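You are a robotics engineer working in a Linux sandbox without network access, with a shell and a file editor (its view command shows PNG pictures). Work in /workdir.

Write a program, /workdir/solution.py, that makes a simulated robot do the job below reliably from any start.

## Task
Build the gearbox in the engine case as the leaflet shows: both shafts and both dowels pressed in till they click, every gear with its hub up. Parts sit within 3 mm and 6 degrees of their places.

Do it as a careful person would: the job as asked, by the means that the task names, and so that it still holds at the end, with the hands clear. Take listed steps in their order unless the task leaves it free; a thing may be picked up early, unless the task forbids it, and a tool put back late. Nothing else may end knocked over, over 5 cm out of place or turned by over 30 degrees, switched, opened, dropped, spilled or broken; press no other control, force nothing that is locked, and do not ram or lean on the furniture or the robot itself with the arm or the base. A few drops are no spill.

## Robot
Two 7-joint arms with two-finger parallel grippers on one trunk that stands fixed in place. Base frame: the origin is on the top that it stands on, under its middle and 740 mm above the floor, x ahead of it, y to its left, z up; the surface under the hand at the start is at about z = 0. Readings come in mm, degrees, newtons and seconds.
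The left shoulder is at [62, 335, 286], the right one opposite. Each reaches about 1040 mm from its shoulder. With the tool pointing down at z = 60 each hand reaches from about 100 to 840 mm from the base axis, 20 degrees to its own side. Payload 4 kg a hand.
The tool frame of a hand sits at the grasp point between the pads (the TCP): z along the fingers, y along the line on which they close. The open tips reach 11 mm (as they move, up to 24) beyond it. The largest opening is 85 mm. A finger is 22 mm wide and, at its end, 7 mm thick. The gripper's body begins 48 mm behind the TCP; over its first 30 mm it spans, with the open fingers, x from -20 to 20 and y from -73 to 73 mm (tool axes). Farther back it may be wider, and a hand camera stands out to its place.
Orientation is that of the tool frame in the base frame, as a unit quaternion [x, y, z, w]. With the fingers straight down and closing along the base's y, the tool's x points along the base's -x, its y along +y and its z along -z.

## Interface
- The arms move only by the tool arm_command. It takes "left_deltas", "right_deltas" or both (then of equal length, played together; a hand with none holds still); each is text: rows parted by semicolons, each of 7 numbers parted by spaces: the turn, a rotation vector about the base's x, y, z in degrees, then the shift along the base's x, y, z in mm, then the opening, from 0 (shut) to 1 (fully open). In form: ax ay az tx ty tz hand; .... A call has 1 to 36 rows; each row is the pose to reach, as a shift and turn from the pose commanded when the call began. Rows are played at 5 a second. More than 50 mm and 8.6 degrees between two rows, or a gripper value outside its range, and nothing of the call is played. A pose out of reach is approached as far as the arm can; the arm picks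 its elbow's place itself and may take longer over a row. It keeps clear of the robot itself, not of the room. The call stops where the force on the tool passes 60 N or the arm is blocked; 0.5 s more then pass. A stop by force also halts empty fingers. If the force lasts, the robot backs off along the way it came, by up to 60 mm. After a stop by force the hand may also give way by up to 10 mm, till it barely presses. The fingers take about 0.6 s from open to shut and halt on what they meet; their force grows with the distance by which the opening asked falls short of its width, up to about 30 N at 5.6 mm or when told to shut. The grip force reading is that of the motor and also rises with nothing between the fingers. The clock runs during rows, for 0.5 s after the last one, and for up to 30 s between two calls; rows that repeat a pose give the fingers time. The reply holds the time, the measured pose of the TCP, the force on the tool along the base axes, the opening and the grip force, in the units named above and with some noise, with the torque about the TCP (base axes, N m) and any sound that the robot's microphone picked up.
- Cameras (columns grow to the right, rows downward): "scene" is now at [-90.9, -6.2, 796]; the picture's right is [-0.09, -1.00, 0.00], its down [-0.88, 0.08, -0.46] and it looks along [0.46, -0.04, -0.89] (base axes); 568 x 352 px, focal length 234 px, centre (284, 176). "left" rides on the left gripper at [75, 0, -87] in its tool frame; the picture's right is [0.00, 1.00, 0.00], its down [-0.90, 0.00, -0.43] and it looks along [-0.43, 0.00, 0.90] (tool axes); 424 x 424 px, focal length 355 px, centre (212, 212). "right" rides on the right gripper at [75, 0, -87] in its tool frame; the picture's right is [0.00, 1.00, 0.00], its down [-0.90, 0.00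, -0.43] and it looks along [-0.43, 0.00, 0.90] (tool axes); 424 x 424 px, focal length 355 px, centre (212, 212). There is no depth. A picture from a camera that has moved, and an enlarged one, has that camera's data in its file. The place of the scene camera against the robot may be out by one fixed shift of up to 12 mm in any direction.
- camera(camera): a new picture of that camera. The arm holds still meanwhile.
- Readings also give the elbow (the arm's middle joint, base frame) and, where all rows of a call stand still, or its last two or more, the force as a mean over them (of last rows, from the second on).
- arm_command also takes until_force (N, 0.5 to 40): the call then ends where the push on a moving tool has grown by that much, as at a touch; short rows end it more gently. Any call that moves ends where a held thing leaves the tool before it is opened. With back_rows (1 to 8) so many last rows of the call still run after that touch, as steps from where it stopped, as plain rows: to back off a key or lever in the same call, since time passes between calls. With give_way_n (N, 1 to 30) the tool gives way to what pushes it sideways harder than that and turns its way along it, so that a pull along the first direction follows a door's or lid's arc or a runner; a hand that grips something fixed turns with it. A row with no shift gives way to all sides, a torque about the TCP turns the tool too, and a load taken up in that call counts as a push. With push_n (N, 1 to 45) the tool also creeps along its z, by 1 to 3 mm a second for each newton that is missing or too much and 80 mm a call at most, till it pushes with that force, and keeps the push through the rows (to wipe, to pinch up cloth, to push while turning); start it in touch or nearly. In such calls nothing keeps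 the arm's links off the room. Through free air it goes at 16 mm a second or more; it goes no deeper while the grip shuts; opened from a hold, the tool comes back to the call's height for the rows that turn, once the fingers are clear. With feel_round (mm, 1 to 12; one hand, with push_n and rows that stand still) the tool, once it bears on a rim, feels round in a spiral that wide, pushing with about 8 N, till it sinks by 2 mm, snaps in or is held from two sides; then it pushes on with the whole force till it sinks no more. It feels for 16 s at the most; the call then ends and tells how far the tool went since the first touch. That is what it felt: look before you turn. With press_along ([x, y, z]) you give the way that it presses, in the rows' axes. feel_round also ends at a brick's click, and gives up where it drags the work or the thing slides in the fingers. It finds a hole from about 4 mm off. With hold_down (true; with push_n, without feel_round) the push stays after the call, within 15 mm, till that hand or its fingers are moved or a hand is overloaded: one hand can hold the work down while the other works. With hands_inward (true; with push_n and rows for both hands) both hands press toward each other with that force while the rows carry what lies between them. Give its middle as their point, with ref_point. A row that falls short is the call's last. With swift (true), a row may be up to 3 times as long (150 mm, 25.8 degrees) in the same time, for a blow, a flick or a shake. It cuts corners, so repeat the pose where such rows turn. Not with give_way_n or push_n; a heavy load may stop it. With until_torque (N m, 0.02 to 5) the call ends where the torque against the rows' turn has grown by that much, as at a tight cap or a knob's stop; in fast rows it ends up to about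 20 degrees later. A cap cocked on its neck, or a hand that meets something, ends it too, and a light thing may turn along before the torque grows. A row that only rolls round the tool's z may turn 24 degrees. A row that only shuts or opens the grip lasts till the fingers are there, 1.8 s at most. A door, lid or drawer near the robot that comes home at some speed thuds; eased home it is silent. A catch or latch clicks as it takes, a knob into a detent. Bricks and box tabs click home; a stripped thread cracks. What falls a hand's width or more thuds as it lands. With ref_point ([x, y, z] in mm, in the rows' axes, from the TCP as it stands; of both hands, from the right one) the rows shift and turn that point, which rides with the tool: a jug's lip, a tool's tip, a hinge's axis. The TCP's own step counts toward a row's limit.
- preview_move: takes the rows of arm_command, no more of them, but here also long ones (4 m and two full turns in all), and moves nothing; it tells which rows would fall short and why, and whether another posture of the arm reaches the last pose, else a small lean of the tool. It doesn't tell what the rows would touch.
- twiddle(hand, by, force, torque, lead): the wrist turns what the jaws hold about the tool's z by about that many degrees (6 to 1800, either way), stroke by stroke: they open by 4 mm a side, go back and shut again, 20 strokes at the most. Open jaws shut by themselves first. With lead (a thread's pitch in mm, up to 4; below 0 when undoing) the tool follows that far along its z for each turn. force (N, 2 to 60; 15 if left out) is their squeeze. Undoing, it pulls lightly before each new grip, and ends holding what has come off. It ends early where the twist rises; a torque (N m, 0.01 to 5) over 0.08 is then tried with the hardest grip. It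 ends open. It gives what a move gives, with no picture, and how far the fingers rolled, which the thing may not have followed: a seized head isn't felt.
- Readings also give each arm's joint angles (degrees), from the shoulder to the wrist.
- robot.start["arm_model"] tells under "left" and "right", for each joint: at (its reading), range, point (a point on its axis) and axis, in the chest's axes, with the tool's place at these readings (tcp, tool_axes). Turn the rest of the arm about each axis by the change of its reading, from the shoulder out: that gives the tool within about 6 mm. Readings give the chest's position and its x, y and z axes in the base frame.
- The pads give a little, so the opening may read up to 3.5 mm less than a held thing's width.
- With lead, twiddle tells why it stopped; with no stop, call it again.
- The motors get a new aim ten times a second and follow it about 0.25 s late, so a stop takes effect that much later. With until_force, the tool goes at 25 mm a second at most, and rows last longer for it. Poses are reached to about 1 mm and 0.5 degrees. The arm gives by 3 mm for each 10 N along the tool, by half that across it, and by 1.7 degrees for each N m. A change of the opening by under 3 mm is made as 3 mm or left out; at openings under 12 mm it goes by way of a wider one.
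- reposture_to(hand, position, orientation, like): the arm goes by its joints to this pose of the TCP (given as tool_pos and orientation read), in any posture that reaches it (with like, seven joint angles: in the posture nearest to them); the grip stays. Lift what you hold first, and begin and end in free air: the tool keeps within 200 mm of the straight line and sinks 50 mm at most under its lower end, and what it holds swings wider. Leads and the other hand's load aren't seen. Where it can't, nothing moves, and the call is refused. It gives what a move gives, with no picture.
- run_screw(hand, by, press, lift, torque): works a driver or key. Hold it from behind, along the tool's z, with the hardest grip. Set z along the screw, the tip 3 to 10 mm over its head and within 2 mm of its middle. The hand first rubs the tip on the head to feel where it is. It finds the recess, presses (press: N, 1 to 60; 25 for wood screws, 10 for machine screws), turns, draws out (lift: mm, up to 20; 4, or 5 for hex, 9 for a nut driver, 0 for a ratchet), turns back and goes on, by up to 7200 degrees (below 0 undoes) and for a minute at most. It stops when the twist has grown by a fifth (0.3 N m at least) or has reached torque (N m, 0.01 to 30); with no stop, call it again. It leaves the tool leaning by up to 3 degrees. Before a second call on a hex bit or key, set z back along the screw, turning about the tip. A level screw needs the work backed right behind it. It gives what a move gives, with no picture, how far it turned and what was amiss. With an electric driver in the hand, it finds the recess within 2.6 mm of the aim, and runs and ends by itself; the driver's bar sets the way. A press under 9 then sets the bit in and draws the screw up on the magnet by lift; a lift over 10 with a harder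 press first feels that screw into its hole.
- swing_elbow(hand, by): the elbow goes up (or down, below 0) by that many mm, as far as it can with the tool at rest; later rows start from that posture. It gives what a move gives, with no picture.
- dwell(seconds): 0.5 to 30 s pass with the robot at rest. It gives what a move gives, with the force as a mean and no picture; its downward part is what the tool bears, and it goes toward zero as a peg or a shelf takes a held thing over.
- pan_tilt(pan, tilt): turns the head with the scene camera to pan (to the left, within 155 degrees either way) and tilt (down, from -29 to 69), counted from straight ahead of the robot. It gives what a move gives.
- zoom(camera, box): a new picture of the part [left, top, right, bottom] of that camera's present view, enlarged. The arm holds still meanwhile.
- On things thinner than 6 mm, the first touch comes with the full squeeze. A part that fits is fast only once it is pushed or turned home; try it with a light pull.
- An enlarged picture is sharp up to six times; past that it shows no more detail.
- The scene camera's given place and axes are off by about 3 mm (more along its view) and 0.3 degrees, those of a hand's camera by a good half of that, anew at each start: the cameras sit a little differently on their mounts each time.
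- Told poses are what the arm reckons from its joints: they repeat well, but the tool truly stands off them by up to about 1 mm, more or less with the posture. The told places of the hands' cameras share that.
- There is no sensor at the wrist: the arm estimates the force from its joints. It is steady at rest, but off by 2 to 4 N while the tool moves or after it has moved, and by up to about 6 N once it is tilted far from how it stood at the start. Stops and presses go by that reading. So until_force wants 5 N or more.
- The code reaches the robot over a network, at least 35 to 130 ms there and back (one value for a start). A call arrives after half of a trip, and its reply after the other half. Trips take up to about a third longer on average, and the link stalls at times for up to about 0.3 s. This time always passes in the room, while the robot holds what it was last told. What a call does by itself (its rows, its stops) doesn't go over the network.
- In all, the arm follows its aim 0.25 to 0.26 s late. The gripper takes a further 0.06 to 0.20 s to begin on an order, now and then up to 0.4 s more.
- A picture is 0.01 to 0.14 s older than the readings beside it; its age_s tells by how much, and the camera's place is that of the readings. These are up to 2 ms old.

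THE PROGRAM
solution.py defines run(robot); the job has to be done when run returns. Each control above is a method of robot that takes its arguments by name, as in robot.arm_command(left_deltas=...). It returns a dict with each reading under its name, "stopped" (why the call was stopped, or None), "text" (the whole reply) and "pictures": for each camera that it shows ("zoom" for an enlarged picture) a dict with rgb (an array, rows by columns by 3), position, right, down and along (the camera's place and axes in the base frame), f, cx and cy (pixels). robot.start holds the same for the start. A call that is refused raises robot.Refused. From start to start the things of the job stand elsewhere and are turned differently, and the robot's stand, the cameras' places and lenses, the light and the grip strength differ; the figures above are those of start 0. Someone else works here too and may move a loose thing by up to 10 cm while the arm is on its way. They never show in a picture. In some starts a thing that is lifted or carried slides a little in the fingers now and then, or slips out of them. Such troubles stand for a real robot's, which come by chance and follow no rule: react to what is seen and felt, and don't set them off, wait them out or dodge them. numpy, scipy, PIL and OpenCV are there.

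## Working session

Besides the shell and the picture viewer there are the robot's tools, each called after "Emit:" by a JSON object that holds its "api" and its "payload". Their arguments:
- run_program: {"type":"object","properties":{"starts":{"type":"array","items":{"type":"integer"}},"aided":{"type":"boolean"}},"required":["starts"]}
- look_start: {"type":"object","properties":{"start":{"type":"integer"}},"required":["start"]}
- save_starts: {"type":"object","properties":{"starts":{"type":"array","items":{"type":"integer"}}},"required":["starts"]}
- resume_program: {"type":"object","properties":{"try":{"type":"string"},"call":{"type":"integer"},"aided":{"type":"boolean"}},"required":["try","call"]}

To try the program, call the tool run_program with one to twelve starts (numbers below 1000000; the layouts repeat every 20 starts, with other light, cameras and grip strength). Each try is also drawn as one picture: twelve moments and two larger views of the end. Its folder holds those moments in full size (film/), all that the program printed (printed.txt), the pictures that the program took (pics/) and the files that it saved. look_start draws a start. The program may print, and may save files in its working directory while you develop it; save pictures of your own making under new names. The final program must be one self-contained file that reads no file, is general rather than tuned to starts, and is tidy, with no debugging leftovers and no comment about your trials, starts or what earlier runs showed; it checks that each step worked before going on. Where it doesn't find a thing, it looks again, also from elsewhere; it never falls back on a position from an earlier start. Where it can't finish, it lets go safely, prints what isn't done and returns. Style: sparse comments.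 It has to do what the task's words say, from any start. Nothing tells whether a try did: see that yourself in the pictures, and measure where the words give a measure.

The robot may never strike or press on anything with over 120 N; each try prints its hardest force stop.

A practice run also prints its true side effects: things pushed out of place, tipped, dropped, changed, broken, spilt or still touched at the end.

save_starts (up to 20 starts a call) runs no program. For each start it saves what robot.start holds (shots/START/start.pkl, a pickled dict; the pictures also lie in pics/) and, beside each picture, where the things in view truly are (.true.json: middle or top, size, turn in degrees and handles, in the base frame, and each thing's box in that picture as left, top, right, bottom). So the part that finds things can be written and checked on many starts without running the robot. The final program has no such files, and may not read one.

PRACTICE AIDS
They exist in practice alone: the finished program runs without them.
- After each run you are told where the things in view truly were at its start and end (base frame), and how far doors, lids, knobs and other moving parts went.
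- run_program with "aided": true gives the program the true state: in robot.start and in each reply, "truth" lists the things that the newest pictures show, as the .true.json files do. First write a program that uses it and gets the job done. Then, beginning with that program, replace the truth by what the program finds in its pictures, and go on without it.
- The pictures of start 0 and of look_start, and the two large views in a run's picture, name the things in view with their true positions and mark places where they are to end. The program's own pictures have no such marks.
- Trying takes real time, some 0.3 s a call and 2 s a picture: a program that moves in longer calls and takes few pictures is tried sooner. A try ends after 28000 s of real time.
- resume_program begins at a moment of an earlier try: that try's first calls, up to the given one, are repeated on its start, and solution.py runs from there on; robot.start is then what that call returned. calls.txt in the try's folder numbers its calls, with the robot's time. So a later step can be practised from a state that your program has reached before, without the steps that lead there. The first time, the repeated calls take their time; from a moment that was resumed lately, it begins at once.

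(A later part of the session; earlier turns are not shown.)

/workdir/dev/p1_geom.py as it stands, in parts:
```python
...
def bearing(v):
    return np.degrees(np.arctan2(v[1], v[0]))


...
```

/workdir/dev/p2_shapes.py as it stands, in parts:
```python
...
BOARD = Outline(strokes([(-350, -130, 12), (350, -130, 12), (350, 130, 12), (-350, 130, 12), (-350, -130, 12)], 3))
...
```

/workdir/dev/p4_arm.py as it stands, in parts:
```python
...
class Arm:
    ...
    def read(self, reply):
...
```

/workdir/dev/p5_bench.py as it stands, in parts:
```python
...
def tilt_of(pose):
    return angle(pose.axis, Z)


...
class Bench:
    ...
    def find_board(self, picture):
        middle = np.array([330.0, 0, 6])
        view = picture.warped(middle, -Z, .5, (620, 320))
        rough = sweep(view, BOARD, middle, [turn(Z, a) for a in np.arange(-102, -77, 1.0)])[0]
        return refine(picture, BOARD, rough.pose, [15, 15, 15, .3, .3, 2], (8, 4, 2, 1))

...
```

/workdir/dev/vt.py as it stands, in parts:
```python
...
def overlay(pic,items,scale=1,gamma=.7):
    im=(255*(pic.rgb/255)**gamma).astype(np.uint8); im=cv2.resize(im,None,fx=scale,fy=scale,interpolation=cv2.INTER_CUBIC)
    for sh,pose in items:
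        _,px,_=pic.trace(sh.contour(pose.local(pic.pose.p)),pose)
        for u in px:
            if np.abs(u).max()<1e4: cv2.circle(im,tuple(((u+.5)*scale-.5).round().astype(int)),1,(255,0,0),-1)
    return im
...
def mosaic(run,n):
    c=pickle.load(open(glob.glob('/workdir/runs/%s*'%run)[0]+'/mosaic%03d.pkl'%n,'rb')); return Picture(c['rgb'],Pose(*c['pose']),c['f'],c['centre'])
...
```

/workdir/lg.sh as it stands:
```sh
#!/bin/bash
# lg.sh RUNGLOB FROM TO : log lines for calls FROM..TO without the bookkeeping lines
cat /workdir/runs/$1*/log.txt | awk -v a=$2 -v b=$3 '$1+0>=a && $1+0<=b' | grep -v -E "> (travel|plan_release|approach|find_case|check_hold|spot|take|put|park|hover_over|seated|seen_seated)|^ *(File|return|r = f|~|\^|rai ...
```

Emit:
{"api": "run_program", "payload": {"starts": [102,103,106,110,111,112,113,114,115,116,117,118], "aided": true}}

```text
start 102: the program ran to its end; ended at 580 s after 336 calls; force stops 0; side effects: none; picture: runs/034_start102/film.png
truly, at the start (base frame, mm): largest silver gear middle [237.0, 308.0, 20.0], turned 127.0 degrees; small black gear middle [475.0, 150.0, 20.0], turned 147.0 degrees; large silver gear middle [296.0, 426.0, 15.0], turned -55.0 degrees; middle black gear middle [196.0, -278.0, 8.0], turned -45.0 degrees; small silver gear middle [457.0, 35.0, 20.0], turned 3.0 degrees; large black gear middle [180.0, -62.0, 8.0], turned -147.0 degrees; smallest silver gear middle [197.0, 181.0, 8.0], turned 133.0 degrees; bronze bush middle [476.0, -248.0, 18.0], turned -88.0 degrees; black main shaft middle [440.0, -130.0, 71.0], turned -90.0 degrees; silver countershaft middle [440.0, -190.0, 71.0], turned -90.0 degrees; hollow dowel middle [411.0, 203.0, 17.0], turned 169.0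 degrees; left engine case middle [321.0, 60.0, 27.0], turned -90.0 degrees; gearbox parts board middle [350.0, 60.0, 15.0], turned -90.0 degrees; gearbox leaflet middle [616.0, 7.0, 133.0], turned -91.0 degrees
truly, at the end (base frame, mm): largest silver gear middle [325.0, -3.0, 44.0], turned 53.0 degrees; small black gear middle [325.0, 38.0, 60.0], turned 145.0 degrees; large silver gear middle [325.0, -3.0, 60.0], turned -137.0 degrees; small silver gear middle [325.0, -3.0, 76.0], turned -56.0 degrees; large black gear middle [325.0, 38.0, 92.0], turned 138.0 degrees; smallest silver gear middle [325.0, -3.0, 92.0], turned 58.0 degrees; black main shaft middle [325.0, 38.0, 75.0], turned -44.0 degrees; hollow dowel middle [368.0, -36.0, 41.0], turned 162.0 degrees; hollow dowel middle [291.0, 147.0, 41.0], turned 0.0 degrees; orange shop t-shirt middle [407.0, 633.0, 44.0], its own corners (two of the hem, then the upper outer ends) [[399.0, 727.0, 3.0], [426.0, 623.0, 2.0], [279.0, 714.0, 12.0], [467.0, 702.0, 1.0]], the middle of its top edge [375.0, 523.0, 5.0], 12% lying open
fitted 12, 336 calls, sim 580 s, real 528 s []

start 103: the program ran to its end; ended at 585 s after 334 calls; force stops 0; side effects: none; picture: runs/034_start103/film.png
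truly, at the start (base frame, mm): largest silver gear middle [127.0, 121.0, 8.0], turned 13.0 degrees; small black gear middle [248.0, -228.0, 20.0], turned -175.0 degrees; large silver gear middle [405.0, 318.0, 17.0], turned 160.0 degrees; middle black gear middle [205.0, -357.0, 20.0], turned -38.0 degrees; small silver gear middle [313.0, 138.0, 20.0], turned -112.0 degrees; large black gear middle [150.0, -121.0, 14.0], turned -84.0 degrees; smallest silver gear middle [149.0, 266.0, 8.0], turned 57.0 degrees; bronze bush middle [271.0, -373.0, 18.0], turned 36.0 degrees; black main shaft middle [390.0, -230.0, 71.0], turned -90.0 degrees; silver countershaft middle [390.0, -290.0, 71.0], turned -90.0 degrees; hollow dowel middle [364.0, 109.0, 17.0], turned -90.0 degrees; hollow dowel middle [429.0, -157.0, 17.0], turned -159.0 degrees; left engine case middle [271.0, -40.0, 27.0], turned -90.0 degrees; gearbox parts board middle [300.0, -40.0, 15.0], turned -90.0 degrees; gearbox leaflet middle [565.0, -91.0, 133.0], turned -90.0 degrees
truly, at the end (base frame, mm): largest silver gear middle [275.0, -103.0, 44.0], turned -22.0 degrees; large silver gear middle [275.0, -103.0, 60.0], turned 130.0 degrees; small silver gear middle [275.0, -103.0, 76.0], turned -113.0 degrees; large black gear middle [275.0, -62.0, 92.0], turned 19.0 degrees; smallest silver gear middle [275.0, -103.0, 92.0], turned 131.0 degrees; bronze bush middle [275.0, -103.0, 105.0], turned 21.0 degrees; black main shaft middle [275.0, -62.0, 75.0], turned -61.0 degrees; silver countershaft middle [275.0, -103.0, 75.0], turned -32.0 degrees; hollow dowel middle [318.0, -136.0, 41.0], turned -173.0 degrees; hollow dowel middle [241.0, 47.0, 41.0], turned 37.0 degrees; orange shop t-shirt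 middle [358.0, 533.0, 44.0], its own corners (two of the hem, then the upper outer ends) [[350.0, 627.0, 3.0], [376.0, 523.0, 2.0], [229.0, 614.0, 12.0], [417.0, 602.0, 1.0]], the middle of its top edge [326.0, 423.0, 5.0], 12% lying open
fitted 12, 334 calls, sim 585 s, real 478 s []

start 106: the program ran to its end; ended at 591 s after 339 calls; force stops 0; side effects: none; picture: runs/034_start106/film.png
truly, at the start (base frame, mm): largest silver gear middle [175.0, 319.0, 20.0], turned 154.0 degrees; small black gear middle [440.0, 88.0, 15.0], turned 49.0 degrees; large silver gear middle [200.0, 437.0, 8.0], turned -54.0 degrees; middle black gear middle [194.0, -245.0, 20.0], turned 138.0 degrees; small silver gear middle [423.0, 176.0, 20.0], turned 103.0 degrees; large black gear middle [121.0, -70.0, 8.0], turned 12.0 degrees; smallest silver gear middle [134.0, 196.0, 8.0], turned 145.0 degrees; bronze bush middle [351.0, -172.0, 18.0], turned 95.0 degrees; black main shaft middle [390.0, -130.0, 71.0], turned -90.0 degrees; silver countershaft middle [390.0, -190.0, 71.0], turned -90.0 degrees; hollow dowel middle [392.0, 229.0, 17.0], turned -38.0 degrees; hollow dowel middle [422.0, -162.0, 17.0], turned 177.0 degrees; gearbox leaflet middle [575.0, 47.0, 133.0], turned -88.0 degrees; gearbox parts board middle [300.0, 60.0, 15.0], turned -90.0 degrees; left engine case middle [271.0, 60.0, 27.0], turned -90.0 degrees; orange shop t-shirt middle [358.0, 633.0, 44.0], its own corners (two of the hem, then the upper outer ends) [[350.0, 727.0, 3.0], [376.0, 623.0, 2.0], [229.0, 714.0, 12.0], [417.0, 702.0, 1.0]], the middle of its top edge [326.0, 523.0, 5.0], 12% lying open
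truly, at the end (base frame, mm): largest silver gear middle [275.0, -3.0, 44.0], turned 137.0 degrees; small black gear middle [275.0, 38.0, 60.0], turned 106.0 degrees; large silver gear middle [275.0, -3.0, 60.0], turned 126.0 degrees; small silver gear middle [275.0, -3.0, 76.0], turned 104.0 degrees; large black gear middle [275.0, 38.0, 92.0], turned 72.0 degrees; smallest silver gear middle [275.0, -3.0, 92.0], turned 85.0 degrees; hollow dowel middle [241.0, 147.0, 41.0], turned -117.0 degrees; hollow dowel middle [318.0, -36.0, 41.0], turned -14.0 degrees; orange shop t-shirt middle [358.0, 633.0, 44.0], its own corners (two of the hem, then the upper outer ends) [[350.0, 727.0, 3.0], [376.0, 623.0, 2.0], [229.0, 714.0, 12.0], [417.0, 702.0, 1.0]], the middle of its top edge [326.0, 523.0, 5.0], 12% lying open
fitted 12, 339 calls, sim 591 s, real 527 s []

start 110: the program ran to its end; ended at 665 s after 372 calls; force stops 0; side effects: none; picture: runs/034_start110/film.png
truly, at the start (base frame, mm): largest silver gear middle [194.0, 416.0, 14.0], turned -166.0 degrees; small black gear middle [366.0, -44.0, 20.0], turned 77.0 degrees; large silver gear middle [367.0, 342.0, 20.0], turned 32.0 degrees; middle black gear middle [177.0, -195.0, 8.0], turned -22.0 degrees; small silver gear middle [467.0, 8.0, 20.0], turned 98.0 degrees; large black gear middle [197.0, 84.0, 8.0], turned 83.0 degrees; smallest silver gear middle [183.0, 323.0, 8.0], turned -14.0 degrees; bronze bush middle [298.0, -233.0, 18.0], turned 85.0 degrees; black main shaft middle [440.0, -80.0, 71.0], turned -90.0 degrees; silver countershaft middle [440.0, -140.0, 71.0], turned -90.0 degrees; hollow dowel middle [416.0, 24.0, 19.0], turned -85.0 degrees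; hollow dowel middle [507.0, 175.0, 5.0], turned -47.0 degrees; left engine case middle [321.0, 110.0, 27.0], turned -90.0 degrees; gearbox parts board middle [350.0, 110.0, 15.0], turned -90.0 degrees; gearbox leaflet middle [625.0, 110.0, 133.0], turned -90.0 degrees; orange shop t-shirt middle [408.0, 683.0, 44.0], its own corners (two of the hem, then the upper outer ends) [[400.0, 777.0, 3.0], [426.0, 673.0, 2.0], [279.0, 764.0, 12.0], [467.0, 752.0, 1.0]], the middle of its top edge [376.0, 573.0, 5.0], 12% lying open
truly, at the end (base frame, mm): largest silver gear middle [325.0, 47.0, 44.0], turned 148.0 degrees; large silver gear middle [325.0, 47.0, 60.0], turned -58.0 degrees; small silver gear middle [325.0, 47.0, 76.0], turned 98.0 degrees; large black gear middle [325.0, 88.0, 92.0], turned 173.0 degrees; smallest silver gear middle [326.0, 47.0, 92.0], turned -74.0 degrees; bronze bush middle [325.0, 47.0, 105.0], turned 145.0 degrees; black main shaft middle [325.0, 88.0, 75.0], turned -120.0 degrees; silver countershaft middle [325.0, 47.0, 75.0], turned -45.0 degrees; hollow dowel middle [368.0, 14.0, 41.0], turned 171.0 degrees; orange shop t-shirt middle [408.0, 683.0, 44.0], its own corners (two of the hem, then the upper outer ends) [[400.0, 777.0, 3.0], [426.0, 673.0, 2.0], [279.0, 764.0, 12.0], [467.0, 752.0, 1.0]], the middle of its top edge [376.0, 573.0, 5.0], 12% lying open
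fitted 12, 372 calls, sim 665 s, real 592 s ['156:middle black gear has been moved', '264:first dowel is not between fingers']

start 111: the program ran to its end; ended at 565 s after 345 calls; force stops 0; side effects: none; picture: runs/034_start111/film.png
truly, at the start (base frame, mm): largest silver gear middle [153.0, 183.0, 16.0], turned -11.0 degrees; small black gear middle [429.0, -122.0, 20.0], turned 14.0 degrees; large silver gear middle [418.0, 202.0, 20.0], turned -14.0 degrees; middle black gear middle [152.0, -327.0, 14.0], turned -57.0 degrees; small silver gear middle [295.0, 157.0, 20.0], turned -172.0 degrees; large black gear middle [148.0, 12.0, 14.0], turned -152.0 degrees; smallest silver gear middle [192.0, 294.0, 20.0], turned -18.0 degrees; bronze bush middle [439.0, -320.0, 12.0], turned -21.0 degrees; black main shaft middle [390.0, -230.0, 71.0], turned -90.0 degrees; silver countershaft middle [390.0, -290.0, 71.0], turned -90.0 degrees; hollow dowel middle [382.0, -190.0, 17.0], turned -30.0 degrees; gearbox leaflet middle [575.0, -40.0, 133.0], turned -90.0 degrees; gearbox parts board middle [300.0, -40.0, 15.0], turned -90.0 degrees; left engine case middle [271.0, -40.0, 27.0], turned -90.0 degrees; orange shop t-shirt middle [358.0, 533.0, 44.0], its own corners (two of the hem, then the upper outer ends) [[350.0, 627.0, 3.0], [376.0, 523.0, 2.0], [229.0, 614.0, 12.0], [417.0, 602.0, 1.0]], the middle of its top edge [326.0, 423.0, 5.0], 12% lying open
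truly, at the end (base frame, mm): largest silver gear middle [275.0, -103.0, 44.0], turned -108.0 degrees; large silver gear middle [275.0, -103.0, 60.0], turned -1.0 degrees; small silver gear middle [275.0, -103.0, 76.0], turned -157.0 degrees; large black gear middle [275.0, -62.0, 92.0], turned 102.0 degrees; smallest silver gear middle [275.0, -103.0, 92.0], turned 12.0 degrees; black main shaft middle [275.0, -62.0, 75.0], turned -93.0 degrees; silver countershaft middle [275.0, -103.0, 75.0], turned -32.0 degrees; hollow dowel middle [318.0, -136.0, 41.0], turned -150.0 degrees; orange shop t-shirt middle [358.0, 533.0, 44.0], its own corners (two of the hem, then the upper outer ends) [[350.0, 627.0, 3.0], [376.0, 523.0, 2.0], [229.0, 614.0, 12.0], [417.0, 602.0, 1.0]], the middle of its top edge [326.0, 423.0, 5.0], 12% lying open
fitted 12, 345 calls, sim 565 s, real 527 s ['33:black main shaft slipped out']

start 112: the program ran to its end; ended at 601 s after 327 calls; force stops 0; side effects: none; picture: runs/034_start112/film.png
truly, at the start (base frame, mm): largest silver gear middle [170.0, 128.0, 8.0], turned -23.0 degrees; small black gear middle [490.0, -194.0, 15.0], turned -40.0 degrees; large silver gear middle [346.0, 331.0, 15.0], turned 118.0 degrees; middle black gear middle [268.0, -300.0, 20.0], turned -122.0 degrees; small silver gear middle [486.0, 175.0, 18.0], turned 176.0 degrees; large black gear middle [177.0, -78.0, 8.0], turned 119.0 degrees; smallest silver gear middle [207.0, 262.0, 15.0], turned -177.0 degrees; bronze bush middle [416.0, -370.0, 18.0], turned 85.0 degrees; black main shaft middle [440.0, -230.0, 71.0], turned -90.0 degrees; silver countershaft middle [440.0, -290.0, 71.0], turned -90.0 degrees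; hollow dowel middle [503.0, 22.0, 5.0], turned -165.0 degrees; hollow dowel middle [293.0, -187.0, 17.0], turned -135.0 degrees; gearbox leaflet middle [628.0, -20.0, 133.0], turned -90.0 degrees; left engine case middle [321.0, -40.0, 27.0], turned -90.0 degrees; gearbox parts board middle [350.0, -40.0, 15.0], turned -90.0 degrees; orange shop t-shirt middle [408.0, 533.0, 44.0], its own corners (two of the hem, then the upper outer ends) [[400.0, 627.0, 3.0], [426.0, 523.0, 2.0], [279.0, 614.0, 12.0], [467.0, 602.0, 1.0]], the middle of its top edge [376.0, 423.0, 5.0], 12% lying open
truly, at the end (base frame, mm): largest silver gear middle [325.0, -103.0, 44.0], turned -39.0 degrees; large silver gear middle [325.0, -103.0, 60.0], turned 108.0 degrees; small silver gear middle [325.0, -103.0, 76.0], turned -122.0 degrees; large black gear middle [325.0, -62.0, 92.0], turned 64.0 degrees; smallest silver gear middle [326.0, -103.0, 92.0], turned 125.0 degrees; black main shaft middle [325.0, -62.0, 75.0], turned -47.0 degrees; hollow dowel middle [368.0, -136.0, 41.0], turned -124.0 degrees; orange shop t-shirt middle [408.0, 533.0, 44.0], its own corners (two of the hem, then the upper outer ends) [[400.0, 627.0, 3.0], [426.0, 523.0, 2.0], [279.0, 614.0, 12.0], [467.0, 602.0, 1.0]], the middle of its top edge [376.0, 423.0, 5.0], 12% lying open
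fitted 12, 327 calls, sim 600 s, real 496 s []

start 113: the program ran to its end; ended at 556 s after 331 calls; force stops 0; side effects: none; picture: runs/034_start113/film.png
truly, at the start (base frame, mm): largest silver gear middle [230.0, 222.0, 20.0], turned 82.0 degrees; small black gear middle [473.0, -137.0, 20.0], turned -143.0 degrees; large silver gear middle [432.0, 219.0, 20.0], turned 101.0 degrees; middle black gear middle [211.0, -322.0, 16.0], turned -54.0 degrees; small silver gear middle [434.0, 62.0, 21.0], turned 167.0 degrees; large black gear middle [174.0, -119.0, 8.0], turned 80.0 degrees; smallest silver gear middle [237.0, 294.0, 20.0], turned 159.0 degrees; bronze bush middle [297.0, -424.0, 6.0], turned 25.0 degrees; black main shaft middle [440.0, -230.0, 71.0], turned -90.0 degrees; silver countershaft middle [440.0, -290.0, 71.0], turned -90.0 degrees; hollow dowel middle [404.0, 117.0, 17.0], turned 135.0 degrees; hollow dowel middle [468.0, 119.0, 17.0], turned 177.0 degrees; left engine case middle [321.0, -40.0, 27.0], turned -90.0 degrees; gearbox parts board middle [350.0, -40.0, 15.0], turned -90.0 degrees; gearbox leaflet middle [628.0, -20.0, 133.0], turned -89.0 degrees
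truly, at the end (base frame, mm): largest silver gear middle [325.0, -103.0, 44.0], turned 85.0 degrees; small black gear middle [325.0, -62.0, 60.0], turned -96.0 degrees; large silver gear middle [325.0, -103.0, 60.0], turned 149.0 degrees; small silver gear middle [325.0, -103.0, 76.0], turned 152.0 degrees; large black gear middle [325.0, -62.0, 92.0], turned 140.0 degrees; smallest silver gear middle [325.0, -103.0, 92.0], turned -171.0 degrees; bronze bush middle [325.0, -103.0, 105.0], turned 25.0 degrees; black main shaft middle [325.0, -62.0, 75.0], turned -60.0 degrees; silver countershaft middle [325.0, -103.0, 75.0], turned -45.0 degrees; hollow dowel middle [368.0, -136.0, 41.0], turned 2.0 degrees; hollow dowel middle [291.0, 47.0, 41.0], turned -75.0 degrees; orange shop t-shirt middle [408.0, 533.0, 44.0], its own corners (two of the hem, then the upper outer ends) [[400.0, 627.0, 3.0], [426.0, 523.0, 2.0], [279.0, 614.0, 12.0], [467.0, 602.0, 1.0]], the middle of its top edge [376.0, 423.0, 5.0], 12% lying open
fitted 12, 331 calls, sim 556 s, real 499 s ['71:largest silver gear slipped out']

start 114: the program ran to its end; ended at 594 s after 334 calls; force stops 0; side effects: none; picture: runs/034_start114/film.png
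truly, at the start (base frame, mm): largest silver gear middle [198.0, 143.0, 15.0], turned -63.0 degrees; small black gear middle [479.0, -144.0, 20.0], turned -23.0 degrees; large silver gear middle [308.0, 282.0, 20.0], turned 82.0 degrees; middle black gear middle [176.0, -304.0, 8.0], turned -49.0 degrees; small silver gear middle [456.0, 118.0, 20.0], turned 33.0 degrees; large black gear middle [238.0, -202.0, 20.0], turned -124.0 degrees; smallest silver gear middle [203.0, 254.0, 14.0], turned 128.0 degrees; bronze bush middle [301.0, -431.0, 6.0], turned 45.0 degrees; black main shaft middle [440.0, -230.0, 71.0], turned -90.0 degrees; silver countershaft middle [440.0, -290.0, 71.0], turned -90.0 degrees; hollow dowel middle [439.0, 49.0, 17.0], turned 139.0 degrees; left engine case middle [321.0, -40.0, 27.0], turned -90.0 degrees; gearbox parts board middle [350.0, -40.0, 15.0], turned -90.0 degrees; gearbox leaflet middle [629.0, -18.0, 133.0], turned -91.0 degrees
truly, at the end (base frame, mm): largest silver gear middle [325.0, -103.0, 44.0], turned -108.0 degrees; small black gear middle [325.0, -62.0, 60.0], turned 19.0 degrees; large silver gear middle [325.0, -103.0, 60.0], turned 21.0 degrees; small silver gear middle [325.0, -103.0, 76.0], turned 63.0 degrees; large black gear middle [326.0, -62.0, 92.0], turned -94.0 degrees; smallest silver gear middle [325.0, -103.0, 92.0], turned 54.0 degrees; black main shaft middle [325.0, -62.0, 75.0], turned -60.0 degrees; hollow dowel middle [368.0, -136.0, 41.0], turned 121.0 degrees; orange shop t-shirt middle [408.0, 533.0, 44.0], its own corners (two of the hem, then the upper outer ends) [[400.0, 627.0, 3.0], [426.0, 523.0, 2.0], [279.0, 614.0, 12.0], [467.0, 602.0, 1.0]], the middle of its top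 edge [376.0, 423.0, 5.0], 12% lying open
fitted 12, 334 calls, sim 594 s, real 506 s []

start 115: the program ran to its end; ended at 627 s after 356 calls; force stops 0; side effects: none; picture: runs/034_start115/film.png
truly, at the start (base frame, mm): largest silver gear middle [246.0, 279.0, 20.0], turned -178.0 degrees; small black gear middle [472.0, -74.0, 20.0], turned -35.0 degrees; large silver gear middle [371.0, 417.0, 18.0], turned 98.0 degrees; middle black gear middle [256.0, -263.0, 20.0], turned -176.0 degrees; small silver gear middle [487.0, 148.0, 17.0], turned 16.0 degrees; large black gear middle [205.0, -13.0, 15.0], turned 164.0 degrees; smallest silver gear middle [204.0, 186.0, 14.0], turned 57.0 degrees; bronze bush middle [394.0, -201.0, 18.0], turned -164.0 degrees; black main shaft middle [440.0, -130.0, 71.0], turned -90.0 degrees; silver countershaft middle [440.0, -190.0, 71.0], turned -90.0 degrees; hollow dowel middle [489.0, 16.0, 5.0], turned -162.0 degrees; gearbox leaflet middle [625.0, 60.0, 133.0], turned -90.0 degrees; left engine case middle [321.0, 60.0, 27.0], turned -90.0 degrees; orange shop t-shirt middle [407.0, 633.0, 44.0], its own corners (two of the hem, then the upper outer ends) [[399.0, 727.0, 3.0], [426.0, 623.0, 2.0], [279.0, 714.0, 12.0], [467.0, 702.0, 1.0]], the middle of its top edge [375.0, 523.0, 5.0], 12% lying open; gearbox parts board middle [350.0, 60.0, 15.0], turned -90.0 degrees
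truly, at the end (base frame, mm): largest silver gear middle [325.0, -3.0, 44.0], turned 148.0 degrees; large silver gear middle [325.0, -3.0, 60.0], turned 66.0 degrees; small silver gear middle [325.0, -3.0, 76.0], turned 149.0 degrees; large black gear middle [325.0, 38.0, 92.0], turned 91.0 degrees; smallest silver gear middle [325.0, -3.0, 92.0], turned -19.0 degrees; black main shaft middle [325.0, 38.0, 75.0], turned -45.0 degrees; hollow dowel middle [368.0, -36.0, 41.0], turned -50.0 degrees; orange shop t-shirt middle [407.0, 633.0, 44.0], its own corners (two of the hem, then the upper outer ends) [[399.0, 727.0, 3.0], [426.0, 623.0, 2.0], [279.0, 714.0, 12.0], [467.0, 702.0, 1.0]], the middle of its top edge [375.0, 523.0, 5.0], 12% lying open
fitted 12, 356 calls, sim 627 s, real 540 s ['297:second dowel has been moved']

start 116: the program ran to its end; ended at 624 s after 355 calls; force stops 0; side effects: none; picture: runs/034_start116/film.png
truly, at the start (base frame, mm): largest silver gear middle [213.0, 366.0, 18.0], turned -88.0 degrees; small black gear middle [454.0, -16.0, 20.0], turned 44.0 degrees; large silver gear middle [422.0, 424.0, 16.0], turned 99.0 degrees; middle black gear middle [244.0, -270.0, 20.0], turned 43.0 degrees; small silver gear middle [444.0, 275.0, 20.0], turned 70.0 degrees; large black gear middle [190.0, 36.0, 8.0], turned -127.0 degrees; smallest silver gear middle [188.0, 186.0, 8.0], turned -170.0 degrees; bronze bush middle [401.0, -267.0, 18.0], turned -117.0 degrees; black main shaft middle [440.0, -130.0, 71.0], turned -90.0 degrees; silver countershaft middle [440.0, -190.0, 71.0], turned -90.0 degrees; hollow dowel middle [431.0, 169.0, 17.0], turned 168.0 degrees; hollow dowel middle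 [477.0, -167.0, 17.0], turned -112.0 degrees; left engine case middle [321.0, 60.0, 27.0], turned -90.0 degrees; gearbox parts board middle [350.0, 60.0, 15.0], turned -90.0 degrees; gearbox leaflet middle [615.0, 55.0, 133.0], turned -90.0 degrees
truly, at the end (base frame, mm): largest silver gear middle [325.0, -3.0, 44.0], turned -91.0 degrees; small black gear middle [325.0, 38.0, 60.0], turned 59.0 degrees; large silver gear middle [325.0, -3.0, 60.0], turned 35.0 degrees; small silver gear middle [326.0, -3.0, 76.0], turned -6.0 degrees; large black gear middle [325.0, 38.0, 92.0], turned 143.0 degrees; smallest silver gear middle [326.0, -3.0, 92.0], turned 115.0 degrees; black main shaft middle [325.0, 38.0, 75.0], turned -59.0 degrees; hollow dowel middle [291.0, 147.0, 41.0], turned -94.0 degrees; hollow dowel middle [368.0, -36.0, 41.0], turned 28.0 degrees; orange shop t-shirt middle [407.0, 633.0, 44.0], its own corners (two of the hem, then the upper outer ends) [[399.0, 727.0, 3.0], [426.0, 623.0, 2.0], [279.0, 714.0, 12.0], [467.0, 702.0, 1.0]], the middle of its top edge [375.0, 523.0, 5.0], 12% lying open
fitted 12, 355 calls, sim 624 s, real 538 s ['155:middle black gear slipped out']

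start 117: the program ran to its end; ended at 545 s after 315 calls; force stops 0; side effects: none; picture: runs/034_start117/film.png
truly, at the start (base frame, mm): largest silver gear middle [196.0, 332.0, 15.0], turned -67.0 degrees; small black gear middle [387.0, -125.0, 20.0], turned -11.0 degrees; large silver gear middle [449.0, 409.0, 20.0], turned 75.0 degrees; middle black gear middle [245.0, -266.0, 20.0], turned -80.0 degrees; small silver gear middle [447.0, 172.0, 20.0], turned -84.0 degrees; large black gear middle [202.0, -105.0, 14.0], turned 71.0 degrees; smallest silver gear middle [242.0, 217.0, 20.0], turned 98.0 degrees; bronze bush middle [360.0, -254.0, 18.0], turned 88.0 degrees; black main shaft middle [440.0, -130.0, 71.0], turned -90.0 degrees; silver countershaft middle [440.0, -190.0, 71.0], turned -90.0 degrees; hollow dowel middle [392.0, -166.0, 17.0], turned -10.0 degrees; hollow dowel middle [468.0, -52.0, 17.0], turned 104.0 degrees; gearbox leaflet middle [609.0, 140.0, 133.0], turned -92.0 degrees; left engine case middle [321.0, 60.0, 27.0], turned -90.0 degrees; gearbox parts board middle [350.0, 60.0, 15.0], turned -90.0 degrees
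truly, at the end (base frame, mm): largest silver gear middle [325.0, -3.0, 44.0], turned -81.0 degrees; large silver gear middle [325.0, -3.0, 60.0], turned 33.0 degrees; small silver gear middle [325.0, -3.0, 76.0], turned -129.0 degrees; large black gear middle [325.0, 39.0, 92.0], turned 175.0 degrees; smallest silver gear middle [325.0, -3.0, 92.0], turned 98.0 degrees; hollow dowel middle [368.0, -36.0, 41.0], turned 24.0 degrees; orange shop t-shirt middle [407.0, 633.0, 44.0], its own corners (two of the hem, then the upper outer ends) [[399.0, 727.0, 3.0], [426.0, 623.0, 2.0], [279.0, 714.0, 12.0], [467.0, 702.0, 1.0]], the middle of its top edge [375.0, 523.0, 5.0], 12% lying open
fitted 12, 315 calls, sim 545 s, real 445 s []

start 118: the program ran to its end; ended at 428 s after 188 calls; force stops 0; side effects: none; picture: runs/034_start118/film.png
truly, at the start (base frame, mm): largest silver gear middle [133.0, 94.0, 8.0], turned 89.0 degrees; small black gear middle [336.0, -205.0, 20.0], turned -117.0 degrees; large silver gear middle [294.0, 284.0, 20.0], turned 123.0 degrees; middle black gear middle [213.0, -361.0, 20.0], turned -105.0 degrees; small silver gear middle [389.0, 42.0, 20.0], turned -95.0 degrees; large black gear middle [146.0, -215.0, 8.0], turned -166.0 degrees; smallest silver gear middle [226.0, 195.0, 20.0], turned -138.0 degrees; bronze bush middle [354.0, -417.0, 6.0], turned 80.0 degrees; black main shaft middle [390.0, -230.0, 71.0], turned -90.0 degrees; silver countershaft middle [390.0, -290.0, 71.0], turned -90.0 degrees; hollow dowel middle [438.0, 58.0, 5.0], turned -164.0 degrees; hollow dowel middle [454.0, 161.0, 5.0], turned 63.0 degrees; gearbox leaflet middle [575.0, -40.0, 133.0], turned -90.0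 degrees; left engine case middle [271.0, -40.0, 27.0], turned -90.0 degrees; gearbox parts board middle [300.0, -40.0, 15.0], turned -90.0 degrees
truly, at the end (base frame, mm): largest silver gear middle [133.0, 94.0, 8.0], turned 89.0 degrees; small black gear middle [336.0, -205.0, 20.0], turned -117.0 degrees; large silver gear middle [294.0, 284.0, 20.0], turned 123.0 degrees; middle black gear middle [213.0, -361.0, 20.0], turned -105.0 degrees; small silver gear middle [389.0, 42.0, 20.0], turned -95.0 degrees; large black gear middle [146.0, -215.0, 8.0], turned -166.0 degrees; smallest silver gear middle [226.0, 195.0, 20.0], turned -138.0 degrees; bronze bush middle [354.0, -417.0, 6.0], turned 80.0 degrees; black main shaft middle [275.0, -62.0, 75.0], turned -63.0 degrees; silver countershaft middle [390.0, -290.0, 71.0], turned -90.0 degrees; hollow dowel middle [438.0, 58.0, 5.0], turned -164.0 degrees; hollow dowel middle [454.0, 161.0, 5.0], turned 63.0 degrees; orange shop t-shirt middle [358.0, 533.0, 44.0], its own corners (two of the hem, then the upper outer ends) [[350.0, 627.0, 3.0], [376.0, 523.0, 2.0], [229.0, 614.0, 12.0], [417.0, 602.0, 1.0]], the middle of its top edge [326.0, 423.0, 5.0], 12% lying open; left engine case middle [271.0, -40.0, 27.0], turned -90.0 degrees; gearbox parts board middle [300.0, -40.0, 15.0], turned -90.0 degrees; gearbox leaflet middle [575.0, -40.0, 133.0], turned -90.0 degrees
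SystemError: too many troubles
fitted 1, 188 calls, sim 423 s, real 599 s ['113:no way to take silver countershaft', '150:no way to take silver countershaft', '188:no way to take silver countershaft']
```

```bash
cd /workdir && grep -m1 lens runs/034_start118/log.txt; ./lg.sh 034_start118 44 115 170 | grep -v "rep \|~ polish" | head -70
```

```text
 23  56.0      case [274.6 -66.   14. ] scene [  5.4   0.1 -10.4] lens [array([ 73.2,   1.1, -87.4]), array([ 73. ,   0.3, -84.6])]
 44 102.8 = True TRUE [276.0, -68.0, 130.0] t0 err [-1.7 5. 3.4] t0
 44 102.8 = fit 0.0 [273.7 -62.6 97.8] open 29
 44 102.8 > press_in black main shaft
 45 105.8 . arm r {'uf': 8} [273.1 -62.7 114.5] az105 t0.2 F [-0.2 -0.4 0.2] w 16.6 
 46 107.1 . arm r {'uf': 8} [273.4 -62.5 114.5] az105 t0.3 F [ 0.6 -0.5 0.8] w 16.6 ['row 4 : FORCE']
 47 124.3 . arm r {'push_n': 10, 'feel_round': 4.5, 'press_along': [0, 0, -1]} [269. -60.6 113.4] az105 t0.5 F [-0.7 -3.8 6.5] w 16.6 ['the right tool went since the firs
 48 125.5 . arm r [268.9 -59.9 120.4] az105 t0.3 F [ 1.2 -0.9 -2.8] w 16.6 
 49 126.5 . arm r [268.7 -60.5 123.7] az104 t0.3 F [ 1.2 -0.4 -3.1] w 16.6 
 50 128.0 . arm r [273.5 -62.8 155.4] az104 t0.3 F [-0.6 -0.9 -4.1] w 16.6 
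 50 128.0 > advance black main shaft
 50 128.0 = fit 0.0 [273.7 -62.6 97.8] open 29
 51 129.1 . arm r [273.3 -62.8 155.1] az104 t0.2 F [-0.8 -1. -4.1] w 16.6 
 52 129.1 ~ refine 0.86 [273.9 -62.3 28. ] moved [-0.2 0.4 0.2] tilt 0.0
 53 129.1 = True TRUE [275.0, -68.0, 131.0] t4 err [-1.4 5.2 1.9] t0
 53 129.1 = fit 0.0 [273.6 -62.3 98.2] open 29
 53 129.1 > press_in black main shaft
 54 131.8 . arm r {'uf': 8} [273.5 -62.6 114.8] az104 t0.4 F [ 0. -1.7 -1.2] w 16.6 
 55 133.4 . arm r {'uf': 8} [273.4 -62.4 113.5] az104 t0.3 F [ 0.6 0.1 -1.7] w 16.6 ['row 5 : FORCE']
 56 150.6 . arm r {'push_n': 10, 'feel_round': 6.0, 'press_along': [0, 0, -1]} [267.4 -63. 112.2] az105 t0.7 F [ 3. -3.6 6.5] w 16.6 ['the right tool went since the first
 57 151.7 . arm r [265.1 -63.7 118.8] az104 t0.2 F [ 0.6 -1.1 -4. ] w 16.6 
 58 152.7 . arm r [267.9 -62.7 122. ] az104 t0.7 F [-0.2 -1.6 -3.3] w 16.6 
 59 154.3 . arm r [273.9 -62.3 155.7] az105 t0.2 F [-0.6 -1.6 -2.2] w 16.6 
 59 154.3 = stand 0.0 [360.1 155.2 89.2] open 29
 61 158.4 . arm r [360.3 155.3 133.9] az150 t0.3 F [-1.1 -1.1 -1.8] w 16.6 
 62 158.4 = True TRUE [366.0, 153.0, 111.0] t3 err [-5.5 2.3 1.3] t0
 62 158.4 = stand 0.0 [360.1 155.3 88.6] open 29
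 63 161.2 . arm r {'uf': 8} [360.1 155.4 96.3] az150 t0.3 F [-1.1 -1.8 -1.4] w 16.6 
 64 162.8 . arm r {'uf': 6} [360.4 155.6 90. ] az150 t0.3 F [ 0.4 -1.7 3.2] w 16.6 
 65 164.4 . arm r [360.4 155.3 90. ] az150 t0.4 F [ 0.4 -1.7 0.7] w 29.2 
 66 165.8 . arm r [359.8 155.5 133.5] az150 t0.3 F [ 0.3 -0.6 -1.1] w 29.2 
 66 165.8 > advance black main shaft
 67 167.8 . arm r [361. 155.3 182.2] az150 t0.3 F [-0.9 -1.2 -1.9] w 51.1 
 67 167.8 > examine black main shaft
 68 167.8 ~ find 0.87 [367.4 150.7 69.7] moved [ 6.8 -5. 1.3] tilt 0.4
 68 167.8 > cross_check black main shaft
 69 173.2 . arm r [345.9 125.3 178.1] az157 t16.6 F [ 0.5 -0.5 0.4] w 51.1 
 70 173.2 ~ find 0.87 [366.8 149.8 68.6] moved [-0.6 -0.8 -0.9] tilt 0.3
 70 173.2 ~ refine 0.88 [368.2 150. 66.5] moved [ 0.7 -0.6 -3. ] tilt 0.5
 70 173.2 ~ refine 0.88 [368.2 150. 66.5] moved [ 1.3 0.3 -2. ] tilt 0.5
 70 173.2 ~ refine 0.88 [368.2 150. 66.5] moved [-0.4 0.1 0.7] tilt 0.5
 70 173.2 ~ refine 0.41 [368. 150.2 66.3] moved [-0.5 0.3 0.5] tilt 179.2
 70 173.2 = True TRUE [368.0, 152.0, 67.0] t0 err [ 0.2 -2. -0.5] t1
 71 180.2 . arm r [367.8 149.8 180.2] az150 t0.2 F [-0.7 -1.6 0.2] w 30.0 
 71 180.2 = grasp 3.6 right [367.8 149.7 80. ] w 16 open 30
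 72 182.2 . arm r [367.2 149.6 99.7] az150 t0.1 F [ 0.7 -1.1 0.9] w 30.0 
 74 183.9 . arm r {'uf': 8} [367.7 149.9 80.3] az150 t0.1 F [-0.3 -1.7 0.6] w 30.0 
 75 185.2 . arm r [368. 150.2 80.6] az150 t0.2 F [-0.4 -1.1 1.1] w 16.6 
 76 187.0 . arm r [367.6 150.2 120.5] az150 t0.1 F [-0.2 -1.2 -2.7] w 16.6 
 76 187.0 = fit 0.0 [273.9 -62.2 89.7] open 29
 77 188.1 . arm r [367.7 150.4 140.2] az150 t0.2 F [-0.6 -1.4 -1.6] w 16.6 
 79 191.9 . arm r [274.1 -62. 147.3] az105 t0.3 F [ 0.5 -0.5 -3.1] w 16.6 
 80 191.9 ~ refine 0.85 [274.1 -62.4 28.1] moved [ 0.2 -0.2 0.1] tilt 0.0
 81 191.9 = True TRUE [274.0, -62.0, 134.0] t0 err [ 0. -0. -0.1] t0
 81 191.9 = fit 0.0 [274.1 -62.4 89.5] open 29
 81 191.9 > press_in black main shaft
 82 194.8 . arm r {'uf': 8} [274. -62.7 105.7] az105 t0.3 F [-0.6 -2.2 -1.6] w 16.6 
 83 198.3 . arm r {'uf': 8} [274.7 -62.1 89.9] az105 t0.3 F [-0.5 -2. 1.1] w 16.6 ['row 13 : FORCE']
 84 200.3 . arm r {'uf': 30} [274.7 -62.1 87.1] az105 t0.0 F [-0.4 -4.9 16.7] w 16.6 ['heard: snap']
 85 201.1 . arm r [274.7 -62.1 87.1] az105 t0.0 F [ 2.5 -2.6 1. ] w 16.6 
 86 202.3 . arm r [273.8 -62.5 86.4] az105 t0.0 F [-0.1 -2.1 -0.1] w 29.2 
 87 204.2 . arm r [273.6 -62.3 202.2] az105 t0.1 F [ 0.2 -1.4 -2.2] w 29.2 
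 87 204.2 > press_home black main shaft
 87 204.2 > advance silver countershaft
 89 209.5 . arm r [ 386. -293.6 185.1] az30 t0.3 F [ 0.2 -1.6 -0.6] w 50.7 
 89 209.5 > examine silver countershaft
 90 209.5 ~ find 0.85 [ 389.5 -289.8 72.7] moved [2.5 4.4 1.6] tilt 0.5
 90 209.5 > cross_check silver countershaft
 91 216.0 . arm r [ 368.5 -266.4 180.5] az36 t17.0 F [-1. -3.6 -1.6] w 50.7 
 92 216.0 ~ find 0.87 [ 389.3 -289. 72.6] moved [-0.7 0.5 -0.7] tilt 0.3
 92 216.0 ~ refine 0.86 [ 389. -290. 70.8] moved [-0.9 -0.5 -2.6] tilt 0.5
```

```bash
cd /workdir && ./lg.sh 034_start118 0 44 190 | grep -v "rep \|~ polish" | head -70;  ./lg.sh 034_start118 92 135 150 | grep  "examine\|=\|TROU\|find" | head -40
```

```text
 1 1.5 . arm l [375.2 18.5 239.6] az180 t0.0 F [-1.7 -0.6 -0.8] w 85.1 
 2 4.5 . arm l [319.7 329.8 230.2] az220 t0.2 F [ 0.2 -3.1 -0.9] w 85.1 
 3 5.3 . swi l {'by': 200} [319.7 329.6 230.1] az220 t0.1 F [ 0.2 -3.1 -0.9] w 85.1 
 5 9.5 . arm l [289.5 400.4 229.7] az-50 t0.1 F [ 0.2 -1.4 -0.9] w 85.1 
 7 13.4 . arm r [ 220.6 -630.3 239.8] az180 t0.1 F [-0.6 -1.2 0.3] w 85.1 
 8 16.5 . arm r [ 320. -329.7 229.5] az140 t0.1 F [ 0.4 -1.9 -0.3] w 85.1 
 9 17.4 . swi r {'by': 200} [ 319.9 -329.9 229.7] az140 t0.0 F [ 0.3 -1.9 -0.4] w 85.1 
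 11 37.1 . arm r [ 289.9 -400.3 229.7] az50 t0.1 F [ 0. 1.6 -0.5] w 85.1 
 12 39.5 > survey 
 19 40.6 > align 
 22 56.0 . arm r [285.7 -57.1 242.6] az135 t0.1 F [ 0.4 -1.6 -0.4] w 85.1 
 23 56.0 ~ refine 0.60 [274.6 -66. 23.1] moved [ 0.3 0.6 -3.9] tilt 0.0
 23 56.0 black main shaft (array([ 388.1, -234.8, 71. ]), 0)
 23 56.0 silver countershaft (array([ 387. , -294.2, 71.1]), 1)
 23 56.0 largest silver gear (array([133.1, 90.5, 8.1]), 0)
 23 56.0 large silver gear (array([295.2, 279.9, 20.4]), 1)
 23 56.0 small black gear (array([ 334.2, -209.3, 20.1]), 0)
 23 56.0 small silver gear (array([388.9, 37.1, 20.1]), 0)
 23 56.0 middle black gear (array([ 210.2, -364.7, 20.1]), 0)
 23 56.0 smallest silver gear (array([226.5, 191.1, 20.4]), 1)
 23 56.0 large black gear (array([ 144.2, -218.4, 8.2]), 1)
 23 56.0 bronze bush (array([ 350.8, -421.5, 5.9]), 2)
 23 56.0 first dowel (array([454.6, 156. , 5.1]), 91)
 23 56.0 second dowel (array([438.2, 52.8, 5.1]), 90)
 23 56.0 case [274.6 -66. 14. ] scene [ 5.4 0.1 -10.4] lens [array([ 73.2, 1.1, -87.4]), array([ 73. , 0.3, -84.6])]
 23 56.0 > advance black main shaft
 24 59.6 . arm r [ 388.4 -234.2 184.9] az75 t0.2 F [ 0.4 -1.6 -0.3] w 50.3 
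 24 59.6 > examine black main shaft
 25 59.6 ~ find 0.85 [ 388.7 -229. 73.7] moved [0.6 5.8 2.7] tilt 0.6
 25 59.6 ~ refine 0.67 [ 390.2 -225. 85. ] moved [ 0.4 0.2 -0. ] tilt 0.0
 25 59.6 = True TRUE [390.0, -230.0, 71.0] t0 err [ 0.2 5. 14. ] t0
 26 66.3 . arm r [ 390.1 -224.7 198.5] az75 t0.0 F [ 0.6 -1.7 -0.5] w 30.3 
 26 66.3 = grasp 3.4 right [ 390.2 -225. 98.5] w 16 open 30
 27 68.2 . arm r [ 390.4 -224.7 118.1] az75 t0.0 F [-1. -0.6 -1. ] w 30.3 
 29 70.2 . arm r {'uf': 8} [ 390.5 -224.6 98. ] az75 t0.0 F [ 0.8 -2.1 -1.1] w 30.0 
 30 71.5 . arm r [ 390.8 -224.6 98. ] az75 t0.0 F [ 1.3 -2.4 -1.2] w 16.6 
 31 73.3 . arm r [ 390.4 -224.5 138.3] az75 t0.2 F [ 1.2 -0.7 -3.3] w 16.6 
 31 73.3 = fit 0.0 [274.6 -66.1 88.2] open 29
 32 75.6 . arm r [274.4 -66.2 145.8] az105 t0.0 F [ 1.5 -1.9 -2.3] w 16.6 
 33 75.6 ~ refine 0.36 [274.4 -66.3 26.6] moved [-0.2 -0.3 -0.4] tilt 0.0
 34 75.6 ~ refine 0.73 [274.2 -62.6 27. ] moved [ 0.9 0.6 -0. ] tilt 0.0
 34 75.6 ~ refine 0.83 [274.2 -62.7 27.5] moved [-0. -0.1 0.5] tilt 0.0
 35 75.6 = True TRUE [276.0, -72.0, 119.0] t0 err [-1.4 5.9 4.2] t0
 35 75.6 = fit 0.0 [274. -62.7 98.2] open 29
 35 75.6 > press_in black main shaft
 36 78.3 . arm r {'uf': 8} [274. -62.7 124.3] az105 t0.0 F [ 1. -1.3 -1. ] w 16.6 
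 37 80.9 . arm r {'uf': 8} [273.9 -63.1 116.5] az105 t0.0 F [ 0.4 -0.3 -1.3] w 16.6 ['row 10 : FORCE']
 38 98.0 . arm r {'push_n': 10, 'feel_round': 3.0, 'press_along': [0, 0, -1]} [276.9 -62.8 114.7] az104 t0.1 F [-2. -0.4 4.5] w 16.6 ['the right tool went since the first touch: [2.5, -0.2, 
 39 99.2 . arm r [277.5 -63.9 121.9] az105 t0.0 F [-0.2 -1.7 -2.8] w 16.6 
 40 100.2 . arm r [276.4 -62.7 124.1] az104 t0.0 F [-0.6 -1.8 -2.6] w 16.6 
 41 101.8 . arm r [273.9 -62.9 155.2] az105 t0.3 F [-0.1 -1.1 -3. ] w 16.6 
 41 101.8 > advance black main shaft
 41 101.8 = fit 0.0 [274. -62.7 98.2] open 29
 42 102.8 . arm r [274. -63. 155.4] az105 t0.3 F [-0.3 -0.9 -2.9] w 16.6 
 43 102.8 ~ refine 0.86 [274. -62.6 27.8] moved [-0.1 0.1 0.3] tilt 0.0
 44 102.8 = True TRUE [276.0, -68.0, 130.0] t0 err [-1.7 5. 3.4] t0
 44 102.8 = fit 0.0 [273.7 -62.6 97.8] open 29
 44 102.8 > press_in black main shaft
<run_path>.Trouble: no way to take the silver countershaft


 try: _run(_Robot(robot))
 stage()
 if step() is not False:
 grasp = self.approach(part)
 if 'cannot be found' in str(e) or len(_S['troubles']) > MAX_TROUBLES or len({t.split(':')[1] for t in _S['troubles'][-3:]} | {len(_S['troubles']) > 2}) == 2 and len(_S['troubles']) > 2 and 
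SystemError: too many troubles

 92 216.0 ~ find 0.87 [ 389.3 -289. 72.6] moved [-0.7 0.5 -0.7] tilt 0.3
 92 216.0 = False None
 93 216.0 ~ find 0.15 [ 387.3 -233.2 69.5] moved [-1. 1.5 -1.5] tilt 0.5
 93 216.0 ~ find 0.86 [ 389.1 -289.2 71.7] moved [1.2 5.6 0.7] tilt 0.6
 94 224.6 > examine silver countershaft
 95 224.6 ~ find 0.81 [ 390. -288.7 77.1] moved [-0.9 -5.7 -7.9] tilt 0.5
 97 231.1 ~ find 0.80 [ 388.8 -288.9 73.6] moved [-1.1 -0.1 -3.7] tilt 0.4
 97 231.1 = False None
 98 231.1 ~ find 0.37 [ 386.2 -232.4 68.6] moved [-2.1 2.4 -2.4] tilt 1.1
 98 231.1 ~ find 0.78 [ 389. -289.5 71.2] moved [1. 5.3 0.2] tilt 1.0
 99 238.8 > examine silver countershaft
100 238.8 ~ find 0.82 [ 390.3 -288. 77.6] moved [ 1.3 -3.9 -7.5] tilt 0.7
102 244.2 ~ find 0.82 [ 389.2 -288.8 73.5] moved [-1. -0.8 -4.6] tilt 0.3
102 244.2 = False None
103 244.2 ~ find 0.34 [ 386.7 -230.9 74.5] moved [-1.5 3.8 3.5] tilt 2.0
103 244.2 ~ find 0.74 [ 389.2 -288.8 72.2] moved [1.3 5.9 1.2] tilt 0.8
104 250.8 > examine silver countershaft
105 250.8 ~ find 0.84 [ 390.3 -288.5 77.3] moved [ 1.3 -4.7 -7.7] tilt 0.6
107 256.1 ~ find 0.81 [ 389. -288.8 73.6] moved [-1.3 -0.2 -3.9] tilt 0.2
107 256.1 = False None
108 256.1 ~ find 0.37 [ 386.5 -231.4 73.2] moved [-1.7 3.4 2.2] tilt 1.7
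108 256.1 ~ find 0.75 [ 389. -289. 72.4] moved [1.1 5.8 1.4] tilt 0.6
109 262.5 > examine silver countershaft
110 262.5 ~ find 0.81 [ 390. -288.1 77.4] moved [ 1.1 -4. -7.7] tilt 0.7
112 267.4 ~ find 0.78 [ 388.7 -288.9 73.4] moved [-1.2 -0.7 -4.4] tilt 0.3
112 267.4 = False None
113 267.4 ~ find 0.37 [ 386.3 -231.5 71.5] moved [-2. 3.2 0.5] tilt 1.7
113 267.4 ~ find 0.81 [ 388.8 -289.4 71.2] moved [0.8 5.3 0.2] tilt 0.9
113 267.4 TROUBLE no way to take the silver countershaft
126 288.4 > examine silver countershaft
127 288.4 ~ find 0.84 [ 389.2 -289. 72.7] moved [2.2 5.2 1.6] tilt 0.6
129 293.8 ~ find 0.82 [ 388.5 -289.4 72.9] moved [-0.9 -0.7 -0.5] tilt 0.3
129 293.8 = False None
130 293.8 ~ find 0.19 [ 383.8 -229.7 76. ] moved [-4.5 5. 5. ] tilt 0.4
130 293.8 ~ find 0.82 [ 388.6 -289.7 72.1] moved [0.6 5. 1.1] tilt 0.3
131 300.6 > examine silver countershaft
132 300.6 ~ find 0.81 [ 388.9 -289.1 73.4] moved [0.2 1.1 2.4] tilt 0.7
134 306.0 ~ find 0.82 [ 388.2 -289.4 73.2] moved [-0.9 -0.8 -2.4] tilt 0.2
134 306.0 = False None
135 306.0 ~ find 0.12 [ 391. -232.4 72. ] moved [2.7 2.3 1. ] tilt 0.9
```

```bash
cd /workdir && cat > /tmp/c4.py <<'E'
exec(open('/workdir/dev/vt.py').read())
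run=sys.argv[1]
m=sorted(glob.glob('/workdir/runs/%s*/mosaic*.pkl'%run)); n=int(m[0][-7:-4]); p=mosaic(run,n)
b=Bench(); f=b.find_board(p); print(f.score,f.pose.p,bearing(f.pose.R[:,0]),tilt_of(f.pose))
Image.fromarray(overlay(p,[(BOARD,f.pose)])).save('/tmp/m.png')
E
python3 /tmp/c4.py 034_start118
```

```text
0.9397363392224127 [293.92 -44.33  10.38] -90.30947743032716 0.11831954950618395
```

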